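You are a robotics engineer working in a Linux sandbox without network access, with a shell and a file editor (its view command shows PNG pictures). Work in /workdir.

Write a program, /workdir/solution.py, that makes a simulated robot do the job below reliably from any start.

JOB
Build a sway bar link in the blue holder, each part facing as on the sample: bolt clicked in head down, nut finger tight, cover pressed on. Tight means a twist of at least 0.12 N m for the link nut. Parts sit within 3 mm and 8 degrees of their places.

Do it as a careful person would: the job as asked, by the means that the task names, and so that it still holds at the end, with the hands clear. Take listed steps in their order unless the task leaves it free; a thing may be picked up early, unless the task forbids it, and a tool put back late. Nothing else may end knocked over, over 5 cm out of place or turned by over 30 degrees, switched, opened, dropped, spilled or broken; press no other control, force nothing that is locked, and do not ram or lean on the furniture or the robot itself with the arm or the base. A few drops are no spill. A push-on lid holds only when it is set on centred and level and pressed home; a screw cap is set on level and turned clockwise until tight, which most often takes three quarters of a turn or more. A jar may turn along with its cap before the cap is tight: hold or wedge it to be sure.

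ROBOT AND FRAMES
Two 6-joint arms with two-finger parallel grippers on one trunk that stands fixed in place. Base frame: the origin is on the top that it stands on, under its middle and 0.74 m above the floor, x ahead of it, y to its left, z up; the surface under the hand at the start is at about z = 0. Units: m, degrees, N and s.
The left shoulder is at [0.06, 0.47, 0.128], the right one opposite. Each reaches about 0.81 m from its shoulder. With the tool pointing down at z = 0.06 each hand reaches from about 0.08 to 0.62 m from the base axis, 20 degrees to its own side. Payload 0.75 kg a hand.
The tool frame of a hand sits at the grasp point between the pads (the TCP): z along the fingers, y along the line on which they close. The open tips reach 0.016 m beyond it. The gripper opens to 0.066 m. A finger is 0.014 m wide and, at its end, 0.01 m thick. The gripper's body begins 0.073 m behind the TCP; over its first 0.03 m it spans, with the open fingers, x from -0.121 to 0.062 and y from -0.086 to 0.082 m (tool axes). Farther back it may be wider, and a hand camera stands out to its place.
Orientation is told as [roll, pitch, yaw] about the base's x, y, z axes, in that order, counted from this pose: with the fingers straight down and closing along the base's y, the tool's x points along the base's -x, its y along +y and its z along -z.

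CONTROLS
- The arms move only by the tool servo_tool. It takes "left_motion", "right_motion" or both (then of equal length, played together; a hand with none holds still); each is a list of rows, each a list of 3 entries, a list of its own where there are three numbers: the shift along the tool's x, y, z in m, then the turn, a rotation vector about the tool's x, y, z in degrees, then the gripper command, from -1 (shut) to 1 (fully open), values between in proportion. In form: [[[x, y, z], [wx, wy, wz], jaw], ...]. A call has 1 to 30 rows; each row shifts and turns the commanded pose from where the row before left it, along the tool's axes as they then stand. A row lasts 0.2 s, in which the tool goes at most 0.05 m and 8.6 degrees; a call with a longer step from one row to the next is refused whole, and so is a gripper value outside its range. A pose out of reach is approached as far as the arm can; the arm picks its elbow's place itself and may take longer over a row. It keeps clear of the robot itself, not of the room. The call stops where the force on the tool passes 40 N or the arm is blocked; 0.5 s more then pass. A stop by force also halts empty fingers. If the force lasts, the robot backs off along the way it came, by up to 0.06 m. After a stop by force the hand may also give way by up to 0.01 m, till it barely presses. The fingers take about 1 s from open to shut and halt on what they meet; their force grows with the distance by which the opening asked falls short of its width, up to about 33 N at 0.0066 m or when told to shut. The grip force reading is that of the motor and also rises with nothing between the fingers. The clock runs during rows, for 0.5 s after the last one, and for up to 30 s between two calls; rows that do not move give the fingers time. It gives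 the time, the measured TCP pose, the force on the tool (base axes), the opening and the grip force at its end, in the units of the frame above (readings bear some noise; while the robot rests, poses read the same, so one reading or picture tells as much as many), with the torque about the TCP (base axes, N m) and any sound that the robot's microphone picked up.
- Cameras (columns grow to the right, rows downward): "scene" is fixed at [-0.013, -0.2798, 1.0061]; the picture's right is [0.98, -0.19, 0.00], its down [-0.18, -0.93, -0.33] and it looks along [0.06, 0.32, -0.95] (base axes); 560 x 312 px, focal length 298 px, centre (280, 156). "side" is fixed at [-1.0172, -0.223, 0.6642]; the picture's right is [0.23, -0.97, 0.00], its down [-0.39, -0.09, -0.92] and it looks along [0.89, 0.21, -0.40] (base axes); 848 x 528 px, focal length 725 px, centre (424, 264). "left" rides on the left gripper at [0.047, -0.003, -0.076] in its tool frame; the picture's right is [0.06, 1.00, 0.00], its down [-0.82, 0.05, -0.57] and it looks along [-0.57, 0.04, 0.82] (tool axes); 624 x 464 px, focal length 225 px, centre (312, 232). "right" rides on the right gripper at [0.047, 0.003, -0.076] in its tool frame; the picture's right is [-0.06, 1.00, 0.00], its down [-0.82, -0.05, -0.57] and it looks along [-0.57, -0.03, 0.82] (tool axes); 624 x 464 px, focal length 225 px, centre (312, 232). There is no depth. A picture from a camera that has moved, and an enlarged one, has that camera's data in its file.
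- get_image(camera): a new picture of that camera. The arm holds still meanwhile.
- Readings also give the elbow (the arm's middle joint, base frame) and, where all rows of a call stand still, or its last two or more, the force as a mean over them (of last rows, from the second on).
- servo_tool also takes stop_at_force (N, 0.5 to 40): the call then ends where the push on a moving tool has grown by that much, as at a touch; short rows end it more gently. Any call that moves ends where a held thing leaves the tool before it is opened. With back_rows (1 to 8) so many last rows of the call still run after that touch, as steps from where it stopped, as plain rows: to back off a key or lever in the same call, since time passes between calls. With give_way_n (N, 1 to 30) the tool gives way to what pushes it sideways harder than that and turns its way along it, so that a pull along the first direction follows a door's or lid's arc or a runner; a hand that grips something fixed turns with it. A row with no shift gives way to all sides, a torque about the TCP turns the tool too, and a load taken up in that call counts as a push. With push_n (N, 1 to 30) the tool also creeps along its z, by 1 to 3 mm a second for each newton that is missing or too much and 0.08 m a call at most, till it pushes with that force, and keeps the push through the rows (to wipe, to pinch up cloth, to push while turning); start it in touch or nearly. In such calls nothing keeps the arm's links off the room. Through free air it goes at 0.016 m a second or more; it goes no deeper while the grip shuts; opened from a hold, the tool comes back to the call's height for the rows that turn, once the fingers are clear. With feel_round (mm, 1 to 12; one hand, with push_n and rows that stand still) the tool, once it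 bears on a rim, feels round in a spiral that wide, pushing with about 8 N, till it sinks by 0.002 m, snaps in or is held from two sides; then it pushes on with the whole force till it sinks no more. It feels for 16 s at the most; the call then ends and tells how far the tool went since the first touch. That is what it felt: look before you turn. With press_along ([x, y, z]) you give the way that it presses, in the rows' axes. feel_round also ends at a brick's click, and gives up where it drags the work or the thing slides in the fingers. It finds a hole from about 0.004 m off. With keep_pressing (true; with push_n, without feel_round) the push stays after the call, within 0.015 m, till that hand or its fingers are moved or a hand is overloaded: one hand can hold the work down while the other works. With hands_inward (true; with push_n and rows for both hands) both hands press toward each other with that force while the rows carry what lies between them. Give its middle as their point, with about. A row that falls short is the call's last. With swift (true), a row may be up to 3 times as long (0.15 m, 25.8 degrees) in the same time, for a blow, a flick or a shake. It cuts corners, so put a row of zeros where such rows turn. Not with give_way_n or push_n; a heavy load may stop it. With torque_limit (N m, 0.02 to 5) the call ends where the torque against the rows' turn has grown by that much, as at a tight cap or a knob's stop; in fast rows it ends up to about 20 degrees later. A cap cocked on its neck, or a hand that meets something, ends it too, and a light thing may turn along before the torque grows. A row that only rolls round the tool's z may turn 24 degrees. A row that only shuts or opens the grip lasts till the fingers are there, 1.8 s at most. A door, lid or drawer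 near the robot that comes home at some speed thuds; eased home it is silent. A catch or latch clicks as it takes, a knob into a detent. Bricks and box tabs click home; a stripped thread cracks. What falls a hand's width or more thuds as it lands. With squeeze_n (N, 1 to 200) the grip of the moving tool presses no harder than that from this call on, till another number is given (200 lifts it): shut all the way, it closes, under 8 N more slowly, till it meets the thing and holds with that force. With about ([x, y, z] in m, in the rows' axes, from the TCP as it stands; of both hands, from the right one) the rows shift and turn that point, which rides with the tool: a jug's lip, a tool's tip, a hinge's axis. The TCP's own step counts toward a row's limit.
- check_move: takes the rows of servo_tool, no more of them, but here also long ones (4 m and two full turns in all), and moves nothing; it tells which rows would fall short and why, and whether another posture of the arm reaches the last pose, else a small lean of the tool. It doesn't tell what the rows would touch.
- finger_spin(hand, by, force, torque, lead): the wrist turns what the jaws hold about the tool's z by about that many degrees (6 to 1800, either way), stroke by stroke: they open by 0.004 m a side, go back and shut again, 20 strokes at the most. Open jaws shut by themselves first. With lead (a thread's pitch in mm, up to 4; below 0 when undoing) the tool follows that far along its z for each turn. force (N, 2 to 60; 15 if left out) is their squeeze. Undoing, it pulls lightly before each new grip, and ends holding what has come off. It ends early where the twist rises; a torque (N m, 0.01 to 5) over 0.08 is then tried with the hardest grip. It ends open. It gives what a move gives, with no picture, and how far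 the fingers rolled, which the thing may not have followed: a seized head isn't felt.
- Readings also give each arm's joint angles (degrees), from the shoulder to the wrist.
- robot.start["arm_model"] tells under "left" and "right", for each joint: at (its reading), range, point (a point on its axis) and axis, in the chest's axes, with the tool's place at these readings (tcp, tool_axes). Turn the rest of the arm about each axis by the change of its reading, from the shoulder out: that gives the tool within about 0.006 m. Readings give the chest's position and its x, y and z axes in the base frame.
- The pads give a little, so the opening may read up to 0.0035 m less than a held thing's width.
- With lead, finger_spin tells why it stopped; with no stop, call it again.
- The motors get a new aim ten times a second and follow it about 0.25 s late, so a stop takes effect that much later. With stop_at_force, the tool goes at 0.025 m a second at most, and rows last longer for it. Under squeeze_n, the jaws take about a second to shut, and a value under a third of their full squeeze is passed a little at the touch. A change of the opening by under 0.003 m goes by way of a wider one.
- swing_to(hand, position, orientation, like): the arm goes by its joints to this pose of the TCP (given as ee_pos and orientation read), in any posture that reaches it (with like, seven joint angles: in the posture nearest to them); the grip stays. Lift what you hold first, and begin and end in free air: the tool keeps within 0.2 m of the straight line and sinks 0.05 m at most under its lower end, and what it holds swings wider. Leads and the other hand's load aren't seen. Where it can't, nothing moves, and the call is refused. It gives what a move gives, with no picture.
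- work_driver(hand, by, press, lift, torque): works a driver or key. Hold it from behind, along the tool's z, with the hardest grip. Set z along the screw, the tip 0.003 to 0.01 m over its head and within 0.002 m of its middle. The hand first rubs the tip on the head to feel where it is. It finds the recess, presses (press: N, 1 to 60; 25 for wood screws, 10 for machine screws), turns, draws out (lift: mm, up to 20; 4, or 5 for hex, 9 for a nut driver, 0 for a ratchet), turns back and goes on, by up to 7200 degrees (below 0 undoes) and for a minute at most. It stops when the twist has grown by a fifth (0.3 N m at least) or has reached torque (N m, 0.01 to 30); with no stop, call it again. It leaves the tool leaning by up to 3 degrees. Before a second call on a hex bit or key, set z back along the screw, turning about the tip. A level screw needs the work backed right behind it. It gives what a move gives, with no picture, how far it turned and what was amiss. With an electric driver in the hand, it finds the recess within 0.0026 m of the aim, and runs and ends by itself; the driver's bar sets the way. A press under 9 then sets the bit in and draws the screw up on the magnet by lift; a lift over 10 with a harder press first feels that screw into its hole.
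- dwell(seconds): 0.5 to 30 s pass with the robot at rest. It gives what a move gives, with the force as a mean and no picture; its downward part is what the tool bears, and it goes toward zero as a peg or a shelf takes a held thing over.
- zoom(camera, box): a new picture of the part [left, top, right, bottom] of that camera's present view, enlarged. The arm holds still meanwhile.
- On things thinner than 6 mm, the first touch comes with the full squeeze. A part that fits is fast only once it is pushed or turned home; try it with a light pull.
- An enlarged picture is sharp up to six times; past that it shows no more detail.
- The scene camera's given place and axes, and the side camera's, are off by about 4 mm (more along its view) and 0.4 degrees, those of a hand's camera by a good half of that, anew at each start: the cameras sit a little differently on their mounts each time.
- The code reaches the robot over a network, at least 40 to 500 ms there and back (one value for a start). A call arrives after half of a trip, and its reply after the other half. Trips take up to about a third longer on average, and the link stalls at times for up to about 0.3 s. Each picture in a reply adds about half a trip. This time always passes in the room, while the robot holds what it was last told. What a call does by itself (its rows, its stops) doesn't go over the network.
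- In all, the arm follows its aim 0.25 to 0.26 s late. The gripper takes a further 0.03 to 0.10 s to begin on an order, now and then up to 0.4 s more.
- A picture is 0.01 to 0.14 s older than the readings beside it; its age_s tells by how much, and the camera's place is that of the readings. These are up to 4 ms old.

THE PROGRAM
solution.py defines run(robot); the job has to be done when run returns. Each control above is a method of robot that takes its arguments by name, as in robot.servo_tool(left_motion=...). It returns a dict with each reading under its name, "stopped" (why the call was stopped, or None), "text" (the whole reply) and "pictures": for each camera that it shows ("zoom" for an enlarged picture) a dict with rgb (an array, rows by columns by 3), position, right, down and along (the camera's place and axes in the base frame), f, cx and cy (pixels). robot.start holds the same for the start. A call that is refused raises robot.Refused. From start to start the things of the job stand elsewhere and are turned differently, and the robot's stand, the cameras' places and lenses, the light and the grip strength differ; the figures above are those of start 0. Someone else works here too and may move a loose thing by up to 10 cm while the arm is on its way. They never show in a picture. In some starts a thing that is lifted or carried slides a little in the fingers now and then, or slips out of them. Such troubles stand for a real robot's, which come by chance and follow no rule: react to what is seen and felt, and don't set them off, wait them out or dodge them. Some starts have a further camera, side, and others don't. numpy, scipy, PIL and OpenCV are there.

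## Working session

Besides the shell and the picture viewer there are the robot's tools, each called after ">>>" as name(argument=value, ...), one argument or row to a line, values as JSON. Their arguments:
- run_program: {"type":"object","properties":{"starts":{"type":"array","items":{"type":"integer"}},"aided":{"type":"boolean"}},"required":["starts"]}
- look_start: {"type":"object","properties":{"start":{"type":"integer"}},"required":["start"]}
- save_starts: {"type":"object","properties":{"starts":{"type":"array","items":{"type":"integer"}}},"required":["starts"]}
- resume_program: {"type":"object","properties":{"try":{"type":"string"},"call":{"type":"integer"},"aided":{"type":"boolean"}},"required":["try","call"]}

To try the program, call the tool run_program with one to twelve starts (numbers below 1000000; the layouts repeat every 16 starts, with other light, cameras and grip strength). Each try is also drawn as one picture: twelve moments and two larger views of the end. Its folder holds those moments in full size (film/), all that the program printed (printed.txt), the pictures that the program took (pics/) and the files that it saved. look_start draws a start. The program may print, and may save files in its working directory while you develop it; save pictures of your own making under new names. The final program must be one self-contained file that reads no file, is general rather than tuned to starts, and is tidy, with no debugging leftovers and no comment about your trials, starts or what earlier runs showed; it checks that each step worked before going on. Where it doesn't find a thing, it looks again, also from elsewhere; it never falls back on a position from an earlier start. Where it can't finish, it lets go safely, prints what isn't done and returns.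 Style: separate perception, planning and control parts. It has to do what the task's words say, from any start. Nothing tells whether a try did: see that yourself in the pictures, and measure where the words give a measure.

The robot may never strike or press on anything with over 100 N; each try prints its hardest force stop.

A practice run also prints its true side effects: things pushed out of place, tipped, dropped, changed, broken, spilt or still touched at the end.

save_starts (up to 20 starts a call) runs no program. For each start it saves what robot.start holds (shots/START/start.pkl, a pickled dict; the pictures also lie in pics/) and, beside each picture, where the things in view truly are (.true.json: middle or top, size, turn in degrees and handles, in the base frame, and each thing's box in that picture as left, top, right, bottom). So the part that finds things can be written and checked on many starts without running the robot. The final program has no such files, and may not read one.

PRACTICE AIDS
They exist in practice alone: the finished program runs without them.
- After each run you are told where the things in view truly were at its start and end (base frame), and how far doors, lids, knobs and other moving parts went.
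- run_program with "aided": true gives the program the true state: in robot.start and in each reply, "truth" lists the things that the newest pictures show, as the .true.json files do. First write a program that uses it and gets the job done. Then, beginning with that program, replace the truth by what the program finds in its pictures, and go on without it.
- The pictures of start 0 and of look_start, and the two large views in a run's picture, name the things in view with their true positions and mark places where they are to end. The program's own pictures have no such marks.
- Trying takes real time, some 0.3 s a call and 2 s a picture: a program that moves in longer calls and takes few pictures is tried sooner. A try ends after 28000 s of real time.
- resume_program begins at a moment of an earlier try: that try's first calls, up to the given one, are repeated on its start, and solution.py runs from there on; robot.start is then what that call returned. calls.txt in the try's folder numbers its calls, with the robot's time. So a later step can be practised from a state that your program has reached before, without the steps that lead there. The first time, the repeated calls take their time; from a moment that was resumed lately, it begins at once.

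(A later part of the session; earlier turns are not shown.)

```bash
cd /workdir; cat runs/012_start29/notes.txt; ls runs/012_start29; cat src/a1_geom.py src/a2_arm.py src/k_hand.py src/l_rig.py src/m_skills.py
```

```text
[47] 0.2968471624418351 0.046866648282287086 [0.3  0.19 0.17] 130.0
[49] refit bolt 0.56 [ 2.17 -2.9   0.4  -1.44 -1.33 -0.14] [301.48 191.3   91.4 ]
[51] settled 1 [-0.24 -0.94 -0.19] [-0.69 -0.05  0.19]
[52] refit bolt 0.47 [ 0.26 -0.02 -0.55  0.07  0.   -0.03] [301.73 191.28  90.85]
[55] settled 2 [ 0.14  0.27 -0.94] [-0.63 -0.27  0.2 ]
[56] gripped 8.5 32.7 [ 0.39 -0.97  0.22]
[57] lifted 8.5 [ 0.8 -2.2 -7.9]
[57] CHECKPOINT bolt held t=138
[59] load 0.44 [ 0.41  0.01 -0.37 -0.12  0.49 -0.65] [ 1.71  0.05 79.27] [  2.07  -0.08 -57.26]
[61] CHECKPOINT bolt held t=138
calls.txt
ck_0057.pkl
ck_0061.pkl
film
film.png
im_0049.png
im_0052.png
im_0058.png
im_0059.png
im_0060.png
im_0061.png
log.pkl
notes.txt
pics
printed.txt
solution.py
import numpy as np
import cv2
from scipy.linalg import block_diag
from scipy.spatial.distance import cdist
from scipy.spatial.transform import Rotation

MM = 0.001
DEG = np.pi / 180
UP = np.array([0.0, 0.0, 1.0])


# ======================================================================
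# Geometry
# ======================================================================

def norm(v):
    return float(np.linalg.norm(v))


def unit(v):
    return np.asarray(v, float) / max(norm(v), 1e-12)


def flat(v):
    return np.array([v[0], v[1], 0.0])


def heading(angle):
    return np.array([np.cos(angle), np.sin(angle), 0.0])


def wrap(angle, period=2 * np.pi):
    return (angle + period / 2) % period - period / 2


def angle_between(a, b):
    return float(np.arccos(np.clip(unit(a) @ unit(b), -1, 1)))


def rot(vector):
    return cv2.Rodrigues(np.asarray(vector, float))[0]


def rotvec(matrix):
    return Rotation.from_matrix(matrix).as_rotvec()


def rot_y(a):
    c, s = np.cos(a), np.sin(a)
    return np.array([[c, 0, s], [0, 1, 0], [-s, 0, c]])


def rot_z(a):
    c, s = np.cos(a), np.sin(a)
    return np.array([[c, -s, 0], [s, c, 0], [0, 0, 1]])


def turn_onto(a, b):
    """The shortest rotation that takes direction a to direction b."""
    axis = np.cross(a, b)
    if norm(axis) < 1e-9:
        axis = np.cross(a, [1, 0, 0] if abs(unit(a)[0]) < 0.9 else [0, 1, 0])
    return rot(unit(axis) * angle_between(a, b))


class Pose:
    """A rigid transform; a * b chains two, and calling one maps points."""

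    def __init__(self, R=None, p=(0, 0, 0)):
        self.R = np.eye(3) if R is None else np.array(R, float)
        self.p = np.array(p, float)

    def __mul__(self, other):
        return Pose(self.R @ other.R, self.R @ other.p + self.p)

    def __call__(self, points):
        return np.asarray(points, float) @ self.R.T + self.p

    @property
    def inv(self):
        return Pose(self.R.T, -self.R.T @ self.p)

    @property
    def axis(self):
        return self.R[:, 2]

    @property
    def yaw(self):
        return float(np.arctan2(self.R[1, 0], self.R[0, 0]))

    def moved(self, shift):
        return Pose(self.R, self.p + shift)

    def nudged(self, step):
        return Pose(rot(step[3:]) @ self.R, self.p + step[:3])

    def minus(self, other):
        """The step with which other.nudged gives this pose."""
        return np.r_[self.p - other.p, rotvec(self.R @ other.R.T)]

    def toward(self, other, share):
        return self.nudged(share * other.minus(self))


def pose_along(axis, point):
    return Pose(turn_onto(UP, axis), point)


# ======================================================================
# Geometry: the arms' joints
# ======================================================================

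SIDES = ("left", "right")
SHOULDER = {"left": np.array([0.06, 0.47, 0.128]), "right": np.array([0.06, -0.47, 0.128])}
UPPER_ARM, UPPER_ARM_BEND = np.hypot(0.3, 0.05955), np.arctan2(0.05955, 0.3)
FOREARM, HAND_LENGTH = 0.3, 0.1997
JOINT_LOW = np.array([-175, -104, 2, -175, -105, -175]) * DEG
JOINT_HIGH = np.array([175, 70, 178, 175, 126, 175]) * DEG
DOWN = np.diag([-1.0, 1.0, -1.0])


def elbow_at(side, q):
    return SHOULDER[side] + rot_z(q[0]) @ rot_y(q[1] + UPPER_ARM_BEND)[:, 2] * UPPER_ARM


def tool_at(side, q):
    forearm = rot_z(q[0]) @ rot_y(q[1] + q[2])
    R = forearm @ rot_z(q[3]) @ rot_y(q[4]) @ rot_z(q[5])
    return Pose(R, elbow_at(side, q) + forearm[:, 2] * FOREARM + R[:, 2] * HAND_LENGTH)


def joints_for(side, pose):
    """The joint angles, elbow up and wrist bent down, that put the tool at a pose; None beyond reach."""
    wrist = pose.p - pose.axis * HAND_LENGTH - SHOULDER[side]
    waist, out = np.arctan2(wrist[1], wrist[0]), np.hypot(wrist[0], wrist[1])
    cosine = (wrist @ wrist - UPPER_ARM ** 2 - FOREARM ** 2) / (2 * UPPER_ARM * FOREARM)
    if abs(cosine) > 1:
        return None
    bend = np.arccos(cosine)
    lean = np.arctan2(out, wrist[2]) - np.arctan2(FOREARM * np.sin(bend), UPPER_ARM + FOREARM * cosine)
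    M = (rot_z(waist) @ rot_y(lean + bend)).T @ pose.R
    return np.array([waist, lean - UPPER_ARM_BEND, bend + UPPER_ARM_BEND, np.arctan2(M[1, 2], M[0, 2]),
                     np.arccos(np.clip(M[2, 2], -1, 1)), np.arctan2(M[2, 1], -M[2, 0])])


def told_pose(reply, side):
    R = Rotation.from_euler("xyz", reply[side + "_orientation"], degrees=True).as_matrix() @ DOWN
    return Pose(R, reply[side + "_ee_pos"])


def grip_axes(yaw, pitch=0.0):
    """Tool axes that point down, turned by yaw; with pitch the wrist leans to the hand camera's side."""
    return rot_z(yaw) @ rot_y(-pitch) @ DOWN


def joint_slope(side, q, point):
    """How a point of the tool moves for a turn of each joint."""
    here = tool_at(side, q)(point)
    return np.transpose([(tool_at(side, q + step)(point) - here) / 1e-6 for step in np.eye(6) * 1e-6])


# ======================================================================
# Control: one arm
# ======================================================================

FULL_WIDTH = 0.066


class Hand:
    """Moves one arm by true poses, allowing for the lag that friction leaves in its joints."""

    LAG_FORWARD = np.array([0.18, 0.0, -0.05, 0.13, 0.3, 0.25]) * DEG
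    LAG_BACKWARD = np.array([-0.14, -1.6, -1.1, -0.13, -0.12, -0.2]) * DEG
    STIFFNESS = np.array([43, 265, 227, 10.4, 37, 10.4])

    def __init__(self, robot, side, calibration):
        self.robot, self.side, self.calibration = robot, side, calibration
        self.jaw, self.load, self.heard = 1.0, None, ""
        self.note(robot.start)
        self.aim = self.q + self.lag(self.q, 0)

    def note(self, reply):
        self.reply = reply
        self.q = joints_for(self.side, told_pose(reply, self.side))
        self.width = float(reply[self.side + "_width"])
        self.force = np.array(reply[self.side + "_force"], float)
        return reply

    @property
    def pose(self):
        return self.calibration.tool(self.side, self.q)

    @property
    def true_joints(self):
        return self.q + self.calibration.slip(self.side)

    def read_joints(self, pose):
        q = joints_for(self.side, pose)
        if q is None:
            raise Stuck(f"a pose lies beyond the {self.side} arm's reach")
        return q - self.calibration.slip(self.side)

    def lag(self, q, way):
        """Command less reading at which each joint slips forward (way 1), slips back (-1) or holds best (0)."""
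        backward = self.LAG_BACKWARD - np.eye(6)[1] * 1.4 * DEG * np.sin(q[1] + UPPER_ARM_BEND)
        return ((1 + way) * self.LAG_FORWARD + (1 - way) * backward) / 2

    def send(self, rows, **options):
        return self.note(self.robot.servo_tool(**{self.side + "_motion": rows}, **options))

    def drive(self, aims, step=0.04, rest=0, **options):
        """Take the commanded joints through the aims; returns why the move was stopped, if it was."""
        joints = [self.aim]
        for aim in aims:
            last = joints[-1]
            move = tool_at(self.side, aim).minus(tool_at(self.side, last))
            count = max(stride(last, aim) / step, norm(move[:3]) / step, norm(move[3:]) / (7 * DEG),
                        np.abs(aim - last).max() / (7 * DEG))
            joints += list(np.linspace(last, aim, int(count) + 2)[1:])
        joints += [joints[-1]] * rest
        while len(joints) > 1:
            poses = [tool_at(self.side, q) for q in joints[:31]]
            moves = [a.inv * b for a, b in zip(poses, poses[1:])]
            reply = self.send([[m.p.tolist(), (rotvec(m.R) / DEG).tolist(), self.jaw] for m in moves], **options)
            if reply["stopped"]:
                note('STOPPED', reply['text'])
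                self.aim = self.q
                return reply["stopped"]
            joints = joints[len(moves):]
            self.aim = joints[0]
        return None

    def anchor(self):
        """In free air, set the commanded pose to a known one."""
        self.aim = self.q + self.lag(self.q, 0)
        pose = tool_at(self.side, self.aim)
        angles = Rotation.from_matrix(pose.R @ DOWN).as_euler("xyz", degrees=True)
        self.note(self.robot.swing_to(hand=self.side, position=pose.p.tolist(), orientation=angles.tolist(),
                                      like=[float(a) for a in self.reply[self.side + "_joint angles"]]))

    def through(self, joints, step, **options):
        """Go through postures as they are read, each joint led by the lag that its way of turning calls for."""
        aims, way = [], None
        for a, b in zip(joints, joints[1:]):
            last, way = way, np.clip((b - a) * LEVERS / (0.1 * stride(a, b) + 1e-9), -1, 1)
            if last is None or np.abs(way - last).max() > 0.7:
                aims.append(a + self.lag(a, way))
            aims.append(b + self.lag(b, way))
        return self.drive(aims, step, **options)

    def follow(self, path):
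        """Go along true joint waypoints."""
        return self.through([q - self.calibration.slip(self.side) for q in path], 0.04)

    def slide(self, goal, step=0.015, **options):
        """Go straight to a pose."""
        start = self.pose
        shares = np.linspace(0, 1, int(norm(goal.p - start.p) / step) + 2)
        return self.through([self.read_joints(start.toward(goal, share)) for share in shares], 0.03, **options)

    def open(self, width, rest=1, **options):
        self.jaw = float(np.clip(2 * width / FULL_WIDTH - 1, -1, 1))
        return self.drive([], rest=rest, **options)

    def settle(self, goal, point=(0, 0, 0), within=0.5 * MM, tries=12):
        """Nudge single joints until a point of the tool is at its place in the goal. Returns what is left."""
        target, boost, way = self.read_joints(goal), np.zeros(6), np.zeros(6)
        for attempt in range(tries):
            miss, turn = goal(point) - self.pose(point), target - self.q
            slope = joint_slope(self.side, self.true_joints, point)
            askew = np.abs(turn) > np.array([0.35, 0.6, 0.6, 0.7, 0.9, 0.7]) * DEG * (1 + attempt / 6)
            if not askew.any() and norm(miss * [1, 1, 0.5]) < within * (1 + attempt / tries):
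                break
            turn = turn * askew
            fine = slope * (~askew * np.array([0.15, 1, 0.1, 1, 1, 0]))
            turn += (fine.T @ np.linalg.solve(fine @ fine.T + 1e-4 * np.eye(3), miss - slope @ turn)
                     * np.array([0.15, 1, 0.1, 1, 1, 0]))
            last, way = way, np.sign(turn) * (askew | (np.abs(turn) * np.linalg.norm(slope, axis=0) > 0.5 * within))
            boost = np.where(way == last, boost, 0)
            before = self.q
            self.drive([before + np.abs(way) * turn + self.lag(before, way) + way * boost])
            boost += ((self.q - before) * way < 0.3 * np.abs(turn)) * np.array([0.07, 0.15, 0.15, 0.1, 0.1, 0.1]) * DEG
            if getattr(self, 'verbose', 0): note('   nudge', miss * 1000, way, turn / DEG, (self.q - before) / DEG)
        note('settled', attempt, (goal(point) - self.pose(point)) * 1000, goal.minus(self.pose)[3:] / DEG)
        return goal(point) - self.pose(point)

    def rest(self):
        """Command what keeps every joint where it is."""
        self.drive([self.q + self.lag(self.q, 0)])

    def push(self, force, point=(0, 0, 0)):
        """Wind up the joints so that a point of the tool bears on what it touches with a force, and no sideways one."""
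        wind = joint_slope(self.side, self.true_joints, point).T @ force / self.STIFFNESS
        return self.drive([self.q + wind + self.lag(self.q, np.clip(wind / (0.1 * DEG), -1, 1))], 0.004, rest=1)


# ======================================================================
# Control: moving about and looking
# ======================================================================

WORK_AREA = np.array([(x, y, z) for x in (-0.15, 0.40) for y in (-0.42, 0.42) for z in (0, 0.05)])
CALIBRATION_LOOKS = [(None, 0, 0, 0.28), (None, 80, 0, 0.23), (None, -80, 0, 0.23), (None, 0, -20, 0.24),
                     (None, 0, 35, 0.22), ("holder", -50, 0, 0.2), ("holder", 60, 0, 0.12)]


class Rig:
    """The robot with what it knows: it moves its hands clear of things, and looks."""

    def __init__(self, robot):
        self.robot = robot
        self.calibration = Calibration(robot.start)
        self.hands = {side: Hand(robot, side, self.calibration) for side in SIDES}
        self.eyes = Eyes(robot, self.calibration, self.hands)
        self.scene = Scene(self.calibration)
        self.planner = Planner(self.scene, self.hands)

    def travel(self, hand, goal, berth=20 * MM, but=()):
        stopped = hand.follow(self.planner.route(hand, goal, berth, but))
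        if stopped:
            raise Stuck(f"the {hand.side} arm was stopped on its way: {stopped}")

    def park(self, hand):
        if norm(hand.pose.p - PARKED[hand.side].p) > 0.05:
            self.travel(hand, PARKED[hand.side])

    def draw_back(self):
        """Take both hands up and out of the scene camera's view, before anything is known of the table."""
        for side, hand in self.hands.items():
            tucked = joints_for(side, Pose(grip_axes(hand.q[0]), flat(SHOULDER[side]) + 0.33 * heading(hand.q[0]) + 0.3 * UP))
            hand.follow([hand.true_joints, tucked, joints_for(side, PARKED[side])])
            hand.anchor()

    def hiders(self, hand=None, but=()):
        """Tests for what the parts and the hand's load hide."""
        things = [(part.kind.shape, part.pose) for part in self.scene.stack + self.scene.parts if part not in but]
        if hand and hand.load and hand.load not in but:
            things.append((hand.load.kind.shape, hand.pose * hand.load.pose))
        return [hidden_by(*thing) for thing in things]

    def sight_fingertips(self, hand):
        """Learn how the camera sits on the hand."""
        shape = fingertips(FULL_WIDTH)
        view = self.eyes.at(hand.side, corners(shape, hand.pose), 12 * MM)
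        view.blind[:] = False
        tool = self.calibration.tool(hand.side, view.q)
        fit = locate(view, shape, tool, spread(8 * MM, 0.05 * DEG, 0.5 * DEG, view.pose.axis), 8 * MM,
                     shakes=depth_shakes(view, tool, 0.015))
        note('tips', hand.side, round(fit.score, 2))
        return fit.score > 0.4 and self.calibration.learn(view, fit)

    def sight_fixture(self, hand, name):
        """Learn from a fixture where the hand truly is."""
        shape, pose = FIXTURES[name], self.scene.fixture(name)
        doubt = self.calibration.doubt(self.eyes.lens(hand.side), name)
        view = self.eyes.at(hand.side, corners(shape, pose), 2.5 * doubt + 4 * MM)
        view.blind |= silhouette(view, POLE, Pose())
        hiders = self.hiders(hand) if doubt < 3 * MM else ()
        shakes = depth_shakes(view, pose) + (turn_shakes(2.5 * DEG) + depth_shakes(view, pose) if doubt > 3 * MM else [])
        fit = locate(view, shape, pose, spread(30 * MM, 5 * DEG), 3 * doubt + 3 * MM, hiders, shakes=shakes)
        taken = fit.score > 0.35 and self.calibration.learn(view, fit, name)
        note('fixture', hand.side, name, 'doubt %.1f score %.2f' % (doubt / MM, fit.score), taken, self.calibration.last[0], self.calibration.last[1] * np.repeat([1000, 1 / DEG], 3))
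        return taken

    def calibrate(self, hand):
        side = hand.side
        self.sight_fingertips(hand)
        board = min(self.scene.fixtures - {"holder"}, key=lambda name: norm(self.scene.fixture(name).p - SHOULDER[side]))
        for k, (name, turn, pitch, distance) in enumerate(CALIBRATION_LOOKS):
            name, berth = name or board, (25 if k == 0 else 20) * MM
            pose = self.planner.lookout(side, self.scene.fixture(name).p, turn * DEG, pitch * DEG, distance, berth)
            if pose:
                self.travel(hand, pose, berth)
                self.sight_fixture(hand, name)
                if k == 2:
                    self.sight_fingertips(hand)


# ======================================================================
# Control: taking parts
# ======================================================================

class Handling:
    """Picks parts up and sets them down."""

    def __init__(self, rig):
        self.rig, self.scene, self.eyes, self.planner = rig, rig.scene, rig.eyes, rig.planner

    def refit(self, hand, part, reach):
        """Fit a waiting part in an enlarged picture, near where it is believed to be."""
        kind = part.kind
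        target = part.pose * Pose(None, (0, 0, 0.07)) if kind is BOLT else part.pose
        shape = BOLT_END if kind is BOLT else kind.shape
        view = self.eyes.at(hand.side, corners(shape, target), reach + 3 * MM)
        tilt = 1 * DEG if kind is BOLT else 4 * DEG
        prior = spread((5 * MM, 5 * MM, 1.5 * MM), tilt, 20 * DEG, target.axis)
        starts = [target * Pose(rot_z(a * DEG)) for a in ((0, 20, 40) if kind is NUT else (0,))]
        fit = max((locate(view, shape, start, prior, reach, keep=2) for start in starts), key=lambda fit: fit.score)
        pose = fit.pose * target.inv * part.pose
        note('refit', kind.name, round(fit.score, 2), pose.minus(part.pose) * np.repeat([1000, 1 / DEG], 3), pose.p * 1000)
        part.pose = pose
        return fit

    def take(self, grasp):
        hand, part = self.rig.hands[grasp.side], grasp.part
        hand.open(grasp.opening, rest=0)
        self.rig.travel(hand, grasp.backed(HOVER))
        self.refit(hand, part, 8 * MM)
        above = grasp.bite + (part.kind.half - grasp.along) + 4 * MM
        hand.slide(grasp.backed(above))
        hand.settle(grasp.backed(above), grasp.pinch, 1.0 * MM)
        self.refit(hand, part, 3 * MM)
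        hand.slide(grasp.tool)
        hand.settle(grasp.tool, grasp.pinch, 0.6 * MM)
        hand.load = Part(part.kind, hand.pose.inv * part.pose, 0.0)
        hand.open(0, rest=3)
        note('gripped', hand.width * 1000, hand.reply[hand.side + '_gripper_force'], hand.pose.minus(grasp.tool)[:3] * 1000)
        self.scene.forget(part)
        hand.slide(hand.pose.moved(35 * MM * UP))
        note('lifted', hand.width * 1000, hand.force)

    def check_load(self, hand, view=None):
        load = hand.load
        pose = hand.pose * load.pose
        view = view or self.eyes.at(hand.side, corners(load.kind.shape, pose), 6 * MM)
        tool = self.rig.calibration.tool(hand.side, view.q)
        pose = tool * load.pose
        fit = locate(view, load.kind.shape, pose, spread(3 * MM, 5 * DEG, 20 * DEG, pose.axis), 4 * MM)
        new = tool.inv * fit.pose
        note('load', round(fit.score, 2), new.minus(load.pose) * np.repeat([1000, 1 / DEG], 3), new.p * 1000, new.axis / DEG)
        load.pose = new
        return fit
```

```bash
cd /workdir; cat src/b_shapes.py src/c_fit.py src/d_models.py
```

```text
# ======================================================================
# Perception: solid models of the things, and their edges as seen from an eye
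# ======================================================================

class Lathe:
    """A solid of revolution about z from a counter-clockwise (r, z) outline in mm."""

    CELL = 0.1 * MM

    def __init__(self, outline, at=(0, 0), crease=24 * DEG):
        self.outline = np.array(outline, float) * MM
        self.at = np.r_[at, 0.0] * MM
        side = np.roll(self.outline, -1, axis=0) - self.outline
        self.length = np.linalg.norm(side, axis=1)
        self.normal = np.c_[side[:, 1], -side[:, 0]] / self.length[:, None]
        self.sharp = (self.normal * np.roll(self.normal, 1, axis=0)).sum(1) < np.cos(crease)
        self.low = self.outline[:, 1].min()
        cells = np.round((self.outline - [0, self.low]) / self.CELL).astype(np.int32) + [0, 4]
        solid = np.zeros(cells.max(0)[::-1] + 5, np.uint8)
        cv2.fillPoly(solid, [cells], 1)
        self.solid = cv2.erode(solid, np.ones((3, 3))).astype(bool)

    def inside(self, points):
        q = points - self.at
        i = np.clip((q[..., 2] - self.low) / self.CELL + 4.5, 0, self.solid.shape[0] - 1).astype(int)
        j = np.minimum(np.hypot(q[..., 0], q[..., 1]) / self.CELL + 0.5, self.solid.shape[1] - 1).astype(int)
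        return self.solid[i, j]

    def edges(self, eye, step):
        eye = eye - self.at
        reach, bearing = np.hypot(eye[0], eye[1]), np.arctan2(eye[1], eye[0])
        points, tangents = [], []
        for k, (r, z) in enumerate(self.outline):
            if r > 0:
                a = bearing + np.linspace(0, 2 * np.pi, max(12, int(2 * np.pi * r / step)), endpoint=False)
                front = [nr * (reach * np.cos(a - bearing) - r) + nz * (eye[2] - z) > 0
                         for nr, nz in (self.normal[k - 1], self.normal[k])]
                a = a[(front[0] | front[1]) if self.sharp[k] else (front[0] != front[1])]
                points.append(np.c_[r * np.cos(a), r * np.sin(a), np.full(len(a), z)])
                tangents.append(np.c_[-np.sin(a), np.cos(a), 0 * a])
            nr, nz = self.normal[k]
            grazing = (nr * r + nz * (z - eye[2])) / (nr * reach) if nr * reach > 1e-9 else 2
            if abs(grazing) < 1:
                n = max(1, int(self.length[k] / step))
                side = self.outline[(k + 1) % len(self.outline)] - (r, z)
                rz = (r, z) + np.outer((np.arange(n) + 0.5) / n, side)
                for a in (bearing - np.arccos(grazing), bearing + np.arccos(grazing)):
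                    points.append(np.outer(rz[:, 0], heading(a)) + np.outer(rz[:, 1], UP))
                    tangents.append(np.tile(unit(side[0] * heading(a) + side[1] * UP), (n, 1)))
        return np.vstack(points) + self.at, np.vstack(tangents)


class Wire:
    """Straight edges that hide nothing."""

    def __init__(self, corners):
        corners = np.array(corners, float) * MM
        self.lines = list(zip(corners[:-1], corners[1:]))

    def inside(self, points):
        return np.zeros(points.shape[:-1], bool)

    def edges(self, eye, step):
        points, tangents = [], []
        for a, b in self.lines:
            n = max(1, int(norm(b - a) / step))
            points.append(a + np.outer((np.arange(n) + 0.5) / n, b - a))
            tangents.append(np.tile(unit(b - a), (n, 1)))
        return np.vstack(points), np.vstack(tangents)


class Prism(Wire):
    """A convex solid between a counter-clockwise polygon at one height and the same or another one above, in mm."""

    def __init__(self, polygon, low, high, top=None, skin=0.12 * MM):
        below = np.c_[polygon, np.full(len(polygon), low)] * MM
        above = np.c_[polygon if top is None else top, np.full(len(polygon), high)] * MM
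        sides = np.cross(np.roll(below, -1, axis=0) - below, above - below)
        self.normal = np.vstack([sides / np.linalg.norm(sides, axis=1)[:, None], -UP, UP])
        self.offset = (self.normal * np.vstack([below, below[0], above[0]])).sum(1) - skin
        self.lines = list(zip(below, above))
        for ring in (below, above):
            self.lines += list(zip(ring, np.roll(ring, -1, axis=0)))

    def inside(self, points):
        return (points @ self.normal.T < self.offset).all(-1)


class Shape:
    """Solids, less pockets, in the thing's own frame."""

    MARCH = np.r_[0.3:3:0.3, 3:30:0.7, 30:60:2.0, 60:200:6] * MM

    def __init__(self, solids, pockets=()):
        self.solids, self.pockets = list(solids), list(pockets)
        points = np.vstack([s.edges(np.array([1.0, 0.3, 1.0]), 3 * MM)[0] for s in self.solids])
        self.low, self.high = points.min(0), points.max(0)
        self.size = norm(self.high - self.low)

    def inside(self, points):
        filled = np.any([s.inside(points) for s in self.solids], axis=0)
        for pocket in self.pockets:
            filled &= ~pocket.inside(points)
        return filled

    def hides(self, points, eye, march=None):
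        """Which of the points this shape hides from the eye."""
        march = self.MARCH[self.MARCH < self.size] if march is None else march
        way = eye - points
        way /= np.linalg.norm(way, axis=1)[:, None]
        return self.inside(points[:, None] + march[:, None] * way[:, None]).any(1)

    def edges(self, eye, step):
        found = [s.edges(eye, step) for s in self.solids + self.pockets]
        points, tangents = (np.vstack(x) for x in zip(*found))
        seen = ~self.hides(points, eye)
        return points[seen], tangents[seen]


def hexagon(across_flats, at=(0, 0), turn=30 * DEG):
    return [heading(turn + k * 60 * DEG)[:2] * across_flats / np.sqrt(3) + at for k in range(6)]


def rectangle(width, length):
    return [(x * width / 2, y * length / 2) for x, y in ((1, -1), (1, 1), (-1, 1), (-1, -1))]


def post(radius, low, high, at=(0, 0)):
    return Lathe([(0, low), (radius, low), (radius, high), (0, high)], at)


# ======================================================================
# Perception: pictures, and fitting a model's edges to them
# ======================================================================

class View:
    """A picture with its lens and the pose that its camera is believed to have."""

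    def __init__(self, picture, source=None):
        self.source, self.q = source, None
        self.rgb = np.ascontiguousarray(picture["rgb"])
        self.f = float(picture["f"])
        self.centre = np.array([picture["cx"], picture["cy"]], float)
        self.size = np.array(self.rgb.shape[1::-1])
        axes = np.array([picture["right"], picture["down"], picture["along"]], float).T
        self.told = Pose(Rotation.from_matrix(axes).as_matrix(), picture["position"])
        self.pose = self.told
        self.blind = np.zeros(self.rgb.shape[:2], bool)
        self.tone = np.sqrt(self.rgb.astype(np.float32) + 6)
        self.blurred = {}

    def pixels(self, points):
        q = self.pose.inv(points)
        return self.centre + self.f * q[..., :2] / np.maximum(q[..., 2:], 1e-3)

    def ray(self, pixel):
        pixel = np.asarray(pixel, float)
        return np.concatenate([(pixel - self.centre) / self.f, np.ones_like(pixel[..., :1])], -1) @ self.pose.R.T

    def at_height(self, pixel, z):
        way = self.ray(pixel)
        return self.pose.p + way * (z - self.pose.p[2]) / way[..., 2:]

    def pixel_size(self, point):
        return max(self.pose.inv(point)[2], 0.02) / self.f

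    def shows(self, points, margin=2):
        uv = self.pixels(points)
        ok = (uv > margin).all(-1) & (uv < self.size - margin).all(-1)
        ij = np.clip(uv, 0, self.size - 1).astype(int)
        return ok & ~self.blind[ij[..., 1], ij[..., 0]]

    def sample(self, uv, blur):
        if blur not in self.blurred:
            self.blurred[blur] = cv2.GaussianBlur(self.tone, (0, 0), blur)
        uv = (uv - 0.5).astype(np.float32)
        return cv2.remap(self.blurred[blur], uv[..., 0], uv[..., 1], cv2.INTER_LINEAR,
                         borderMode=cv2.BORDER_REPLICATE)


class Fit:
    """A fitted pose in the base frame and in the camera's, the share of edges that were found, and how firm it is."""

    def __init__(self, view, pose, score=0.0, information=None, count=0):
        self.pose, self.seen, self.score, self.count = pose, view.pose.inv * pose, score, count
        self.information = np.zeros((6, 6)) if information is None else information


def spread(shift, tilt, spin=None, axis=UP):
    """The information matrix of a pose that is known to so many m and radians."""
    information = np.zeros((6, 6))
    information[:3, :3] = np.diag(1 / np.broadcast_to(shift, 3) ** 2)
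    along = np.outer(axis, axis)
    information[3:, 3:] = (np.eye(3) - along) / tilt ** 2 + along / (spin or tilt) ** 2
    return information


def visible_edges(view, shape, pose, hiders=(), spacing=5):
    """Points on the edges that the view shows of a shape, with their pixels and normals there."""
    step = spacing * view.pixel_size(pose((shape.low + shape.high) / 2))
    points, tangents = shape.edges(pose.inv(view.pose.p), min(step, shape.size / 25))
    points, tangents = pose(points), tangents @ pose.R.T
    keep = view.shows(points)
    for hider in hiders:
        keep &= ~hider(points, view.pose.p)
    points, tangents = points[keep], tangents[keep]
    uv = view.pixels(points)
    along = view.pixels(points + 1e-4 * tangents) - uv
    along /= np.maximum(np.linalg.norm(along, axis=1), 1e-9)[:, None]
    return points, uv, np.c_[-along[:, 1], along[:, 0]]


def hidden_by(shape, pose):
    """A test of which points a shape at a pose hides from an eye."""
    def test(points, eye):
        if len(points) == 0:
            return np.zeros(0, bool)
        local, eye = pose.inv(points), pose.inv(eye)
        way = eye - local
        way /= np.linalg.norm(way, axis=1)[:, None]
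        nearest = (((shape.low + shape.high) / 2 - local) * way).sum(1)
        march = nearest[:, None] + np.linspace(-0.5, 0.5, 60) * shape.size
        return (shape.inside(local[:, None] + march[..., None] * way[:, None]) & (march > 0.3 * MM)).any(1)
    return test


def edge_strength(view, uv, normals, reach, stride=1.0):
    """How strongly the picture changes across each edge point, at offsets along its normal."""
    offsets = np.arange(-reach - 1, reach + 2) * stride
    line = uv[:, None] + offsets[:, None] * normals[:, None]
    side = 1.5 * np.c_[normals[:, 1], -normals[:, 0]][:, None]
    blur = 0.7 if stride < 1.5 else 1.5
    middle, left, right = (view.sample(line + k * side, blur) for k in (0, -1, 1))
    profile = (middle + left + right) / 3
    across = np.linalg.norm(profile[:, 2:] - profile[:, :-2], axis=2) / 2
    along = np.linalg.norm(left - right, axis=2)[:, 1:-1] / 3 * stride
    return offsets[1:-1], np.maximum(across - 0.7 * along, 0)


def find_edges(view, uv, normals, scatter):
    """For each edge point the offset of the likeliest edge along its normal, and a weight of 0 to 1."""
    stride = max(1.0, scatter / 5)
    offsets, strength = edge_strength(view, uv, normals, int(2.5 * scatter / stride) + 2, stride)
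    before, here, after = strength[:, :-2], strength[:, 1:-1], strength[:, 2:]
    peak = (here >= before) & (here > after)
    clear = np.maximum(here - 0.5 * np.median(strength, axis=1)[:, None], 0)
    worth = peak * clear / (clear + EDGE_CONTRAST)
    best = (worth * np.exp(-0.5 * (offsets[1:-1] / (1.3 * scatter)) ** 2)).argmax(1)
    rows = np.arange(len(uv))
    a, b, c = before[rows, best], here[rows, best], after[rows, best]
    fine = np.clip(0.5 * (a - c) / np.minimum(a - 2 * b + c, -1e-6), -0.5, 0.5)
    return offsets[1:-1][best] + fine * stride, worth[rows, best]


EDGE_CONTRAST = 0.2


def edge_jacobian(view, points, normals, origin):
    """Pixels by which edge points move along their normals for a step of the pose about origin."""
    q = view.pose.inv(points)
    slope = np.c_[normals, -(normals * q[:, :2]).sum(1) / q[:, 2]] * view.f / q[:, 2:]
    slope = slope @ view.pose.R.T
    return np.c_[slope, np.cross(points - origin, slope)]


def fit_edges(view, shape, pose, prior, scatters=(6, 4, 2.5, 1.5, 1.2), hiders=(), anchor=None):
    """Refine a pose until the shape's edges lie on the picture's; prior ties it to the anchor."""
    anchor = anchor or pose
    information, score, points = np.zeros((6, 6)), 0.0, []
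    for scatter in scatters:
        points, uv, normals = visible_edges(view, shape, pose, hiders)
        if len(points) < 12:
            return Fit(view, pose)
        found, worth = find_edges(view, uv, normals, scatter)
        jacobian = edge_jacobian(view, points, normals, pose.p)
        drift, step = pose.minus(anchor), np.zeros(6)
        noise = max(0.35, 0.25 * scatter) ** 2 * max(1.0, len(points) / 30)
        for _ in range(6):
            miss = found - jacobian @ step
            weight = worth / (1 + (miss / (0.6 * scatter)) ** 2) ** 2
            information = jacobian.T @ (jacobian * weight[:, None]) / noise
            step = np.linalg.solve(information + prior, jacobian.T @ (weight * found) / noise - prior @ drift)
        pose = pose.nudged(step)
        score = float(np.mean(worth * np.exp(-0.5 * (found - jacobian @ step) ** 2)))
    return Fit(view, pose, score, information, len(points))


def slide_to_edges(view, shape, pose, reach, hiders=(), keep=3):
    """The best places for a shape when it is slid across the picture by up to reach (m)."""
    points, uv, normals = visible_edges(view, shape, pose, hiders, spacing=7)
    if len(points) < 12:
        return [pose]
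    middle = points.mean(0)
    scale = view.pixel_size(middle)
    shrink = float(np.clip(shape.size / scale / 130, 1, 4))
    small = cv2.resize(view.tone, None, fx=1 / shrink, fy=1 / shrink, interpolation=cv2.INTER_AREA)
    small = cv2.GaussianBlur(small, (0, 0), 0.7)
    gx, gy = (cv2.Sobel(small, cv2.CV_32F, *d) / 8 for d in ((1, 0), (0, 1)))
    span = int(reach / scale / shrink) + 1
    total = np.zeros((2 * span + 1, 2 * span + 1), np.float32)
    sector = np.round(np.arctan2(normals[:, 1], normals[:, 0]) / (np.pi / 8)).astype(int) % 8
    for k in np.unique(sector):
        c, s = np.cos(k * np.pi / 8), np.sin(k * np.pi / 8)
        across = np.linalg.norm(gx * c + gy * s, axis=2) - np.linalg.norm(gy * c - gx * s, axis=2)
        across = np.maximum(across, 0)
        layer = cv2.GaussianBlur(across / (across + 1.5 * EDGE_CONTRAST), (0, 0), 1.0)
        layer = np.pad(layer.astype(np.float32), span + 1)
        for u, v in (uv[sector == k] / shrink).astype(int) + 1:
            total += layer[v:v + 2 * span + 1, u:u + 2 * span + 1]
    peaks = np.argwhere(total == cv2.dilate(total, np.ones((5, 5))))
    peaks = peaks[np.argsort(-total[peaks[:, 0], peaks[:, 1]])][:keep]
    return [pose.moved(view.pose.R[:, :2] @ (peak[::-1] - span) * shrink * scale) for peak in peaks]


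def locate(view, shape, pose, prior, reach, hiders=(), keep=3, shakes=()):
    """Search within reach of a pose and return the best fit; shakes are steps that may free it of false edges."""
    def worth(fit):
        return fit.score * np.sqrt(fit.count)
    best = max((fit_edges(view, shape, start, prior, hiders=hiders)
                for start in slide_to_edges(view, shape, pose, reach, hiders, keep)), key=worth)
    for step in shakes:
        best = max(best, fit_edges(view, shape, best.pose.nudged(step), prior, hiders=hiders), key=worth)
    return best


def depth_shakes(view, pose, share=0.025):
    return [np.r_[sign * share * (pose.p - view.pose.p), 0, 0, 0] for sign in (1, -1)]


def turn_shakes(angle):
    return [sign * angle * np.eye(6)[k] for k in (3, 4, 5) for sign in (1, -1)]


# ======================================================================
# Perception: the things of the job (sizes in mm, z along each part's axis)
# ======================================================================

def bore(radius, low, high):
    pocket = post(radius, low, high)
    pocket.solid = cv2.dilate(pocket.solid.astype(np.uint8), np.ones((5, 5))).astype(bool)
    return pocket


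def peg(at, top):
    return Lathe([(0, 9), (7.5, 9), (7.5, 19), (4, 19), (4, top), (0, top)], at)


WASHER_SHAPE = Shape([Lathe([(5.25, -3.5), (12.1, -3.5), (16, 0.45), (16, 3.3), (14.78, 3.3), (11.83, -1.7),
                       (5.25, -1.7)])])
BUSHING_SHAPE = Shape([Lathe([(6.37, -10), (10.2, -10), (12.73, -6), (13.5, -2.6), (13.5, 4.1), (12.7, 5.5),
                        (8.63, 5.5), (8.63, 9.5), (8.2, 10), (6.1, 10), (5.4, 8), (5.4, -8)], crease=48 * DEG)])
SPACER_SHAPE = Shape([Lathe([(5.1, -27.5), (7.5, -27.5), (7.5, 27.5), (5.1, 27.5)])])
COVER_SHAPE = Shape([Lathe([(10.5, -8.5), (12.5, -8.5), (12.5, 6.9), (11.05, 8.3), (0, 8.3), (0, 6), (10.5, 6)])])
NUT_SHAPE = Shape([Prism(hexagon(17), -4, 4)], [bore(5.4, -4, 4)])
BOLT_SHAPE = Shape([Prism(hexagon(16), -82, -75.6), Lathe([(0, -75.6), (5, -75.6), (5, 81), (4, 82), (0, 82)])])
BOLT_END = Shape([Lathe([(0, -20), (4.9, -20), (4.9, 11), (4, 12), (0, 12)])])
HOLDER = Shape([Prism(rectangle(69.4, 109.4), 0, 7.7), post(12, 8, 29)]
               + [post(7, 8, 9.3, (0, y)) for y in (-42, 42)]
               + [Prism(hexagon(10, (0, y), 0), 9.3, 14) for y in (-42, 42)],
               [Prism(hexagon(17.1, turn=0), 23, 29, skin=-0.05 * MM)])
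BOARD = Shape([Prism(rectangle(140, 210), 0, 9)])
BOLT_CUP = Shape([Lathe([(10, 9), (14, 9), (14, 34), (10, 34)], (-30, 65))])
BOLT_BOARD = Shape(BOARD.solids + BOLT_CUP.solids + [peg((-30, 0), 33), peg((35, -65), 25)])
NUT_BOARD = Shape(BOARD.solids + [peg((-30, 0), 25), post(8, 9, 11.5, (35, -65))])


class Kind:
    """A kind of part: its shape and colour, and the (tilt in degrees, height in mm) at which it can lie."""

    def __init__(self, name, shape, colour, count, width, rests, two_ended=False):
        self.name, self.shape, self.colour, self.count = name, shape, colour, count
        self.width, self.rests, self.two_ended = width * MM, rests, two_ended
        self.radius, self.half = max(shape.high[:2]), shape.high[2]


WASHER = Kind("washer", WASHER_SHAPE, "gold", 4, 32, [(0, 3.5), (180, 3.3)])
BUSHING = Kind("bushing", BUSHING_SHAPE, "red", 4, 27, [(0, 10), (180, 10), (90, 13.5), (60, 13), (120, 13)])
SPACER = Kind("spacer", SPACER_SHAPE, "black", 1, 15, [(0, 27.5), (90, 7.5)], two_ended=True)
COVER = Kind("cover", COVER_SHAPE, "yellow", 1, 25, [(0, 8.5), (180, 8.3), (90, 12.5)])
NUT = Kind("nut", NUT_SHAPE, "steel", 1, 17, [(0, 4), (90, 8.5)], two_ended=True)
BOLT = Kind("bolt", BOLT_SHAPE, "steel", 1, 10, [(91, 6.5)])
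KINDS = (BUSHING, COVER, SPACER, WASHER, NUT, BOLT)
FLIPPED = rot_y(np.pi)
FIXTURES = {"holder": HOLDER, "bolt board": BOLT_BOARD, "nut board": NUT_BOARD}
SHARED_PEGS = [(BUSHING, Pose(FLIPPED, (0.035, 0.065, 0.029))), (WASHER, Pose(None, (0.035, 0, 0.0225))),
               (WASHER, Pose(FLIPPED, (-0.03, -0.065, 0.018)))]
PEGGED = {"bolt board": SHARED_PEGS + [(BOLT, Pose(None, (-0.03, 0.065, 0.091)))],
          "nut board": SHARED_PEGS + [(NUT, Pose(None, (-0.03, 0.065, 0.023)))], "holder": []}
STUDS = {"holder": [(0, 0, 12, 29), (0, 42, 7, 14), (0, -42, 7, 14)],
         "bolt board": [(-30, 65, 14, 34), (35, 65, 6, 33), (35, 0, 6, 26), (-30, -65, 6, 26), (-30, 0, 7, 33), (35, -65, 7, 25)],
         "nut board": [(-30, 65, 6, 26), (35, 65, 6, 33), (35, 0, 6, 26), (-30, -65, 6, 26), (-30, 0, 7, 25), (35, -65, 8, 12)]}
SAMPLE = Shape([Prism(rectangle(84, 84), 0, 22), post(20, 22, 192)])
POLE = Shape([Prism(hexagon(38), 95, 600, hexagon(38, (-184, 0))), post(52, 0, 50), post(42, 50, 85), post(30, 85, 112)])
ARM_FOOT = Shape([post(112, 0, 20), post(66, 20, 200), Prism(np.array(rectangle(140, 104)) - (135, 0), 0, 72)])
TIP_X, TIP_Z = 2.4 * MM, 16.7 * MM


def fingertips(width):
    """The outline that the hand's camera shows of its two fingertips, in the tool's frame."""
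    outline = np.array([(12.9, 8.9, -5.3), (7.6, 1.85, 16.7), (7.6, 0, 16.7), (-2.8, 0, 16.7), (-8.1, 1.55, -5.3)])
    return Shape([Wire((outline + [0, width / MM / 2, 0]) * [1, sign, 1]) for sign in (-1, 1)])


def fingers(width):
    """A shape that holds both fingers, in the tool's frame."""
    def section(sign, x_low, x_high, y_low, y_high):
        corners = [(x_high, y_low), (x_high, y_high), (x_low, y_high), (x_low, y_low)]
        return [(x, sign * (y + width / MM / 2)) for x, y in corners][::sign]
    return Shape([Prism(section(sign, -25.5, 30.5, 5.8, 34), -73, 17.2, section(sign, -3.2, 8.0, -0.4, 2.4))
                  for sign in (-1, 1)])
```

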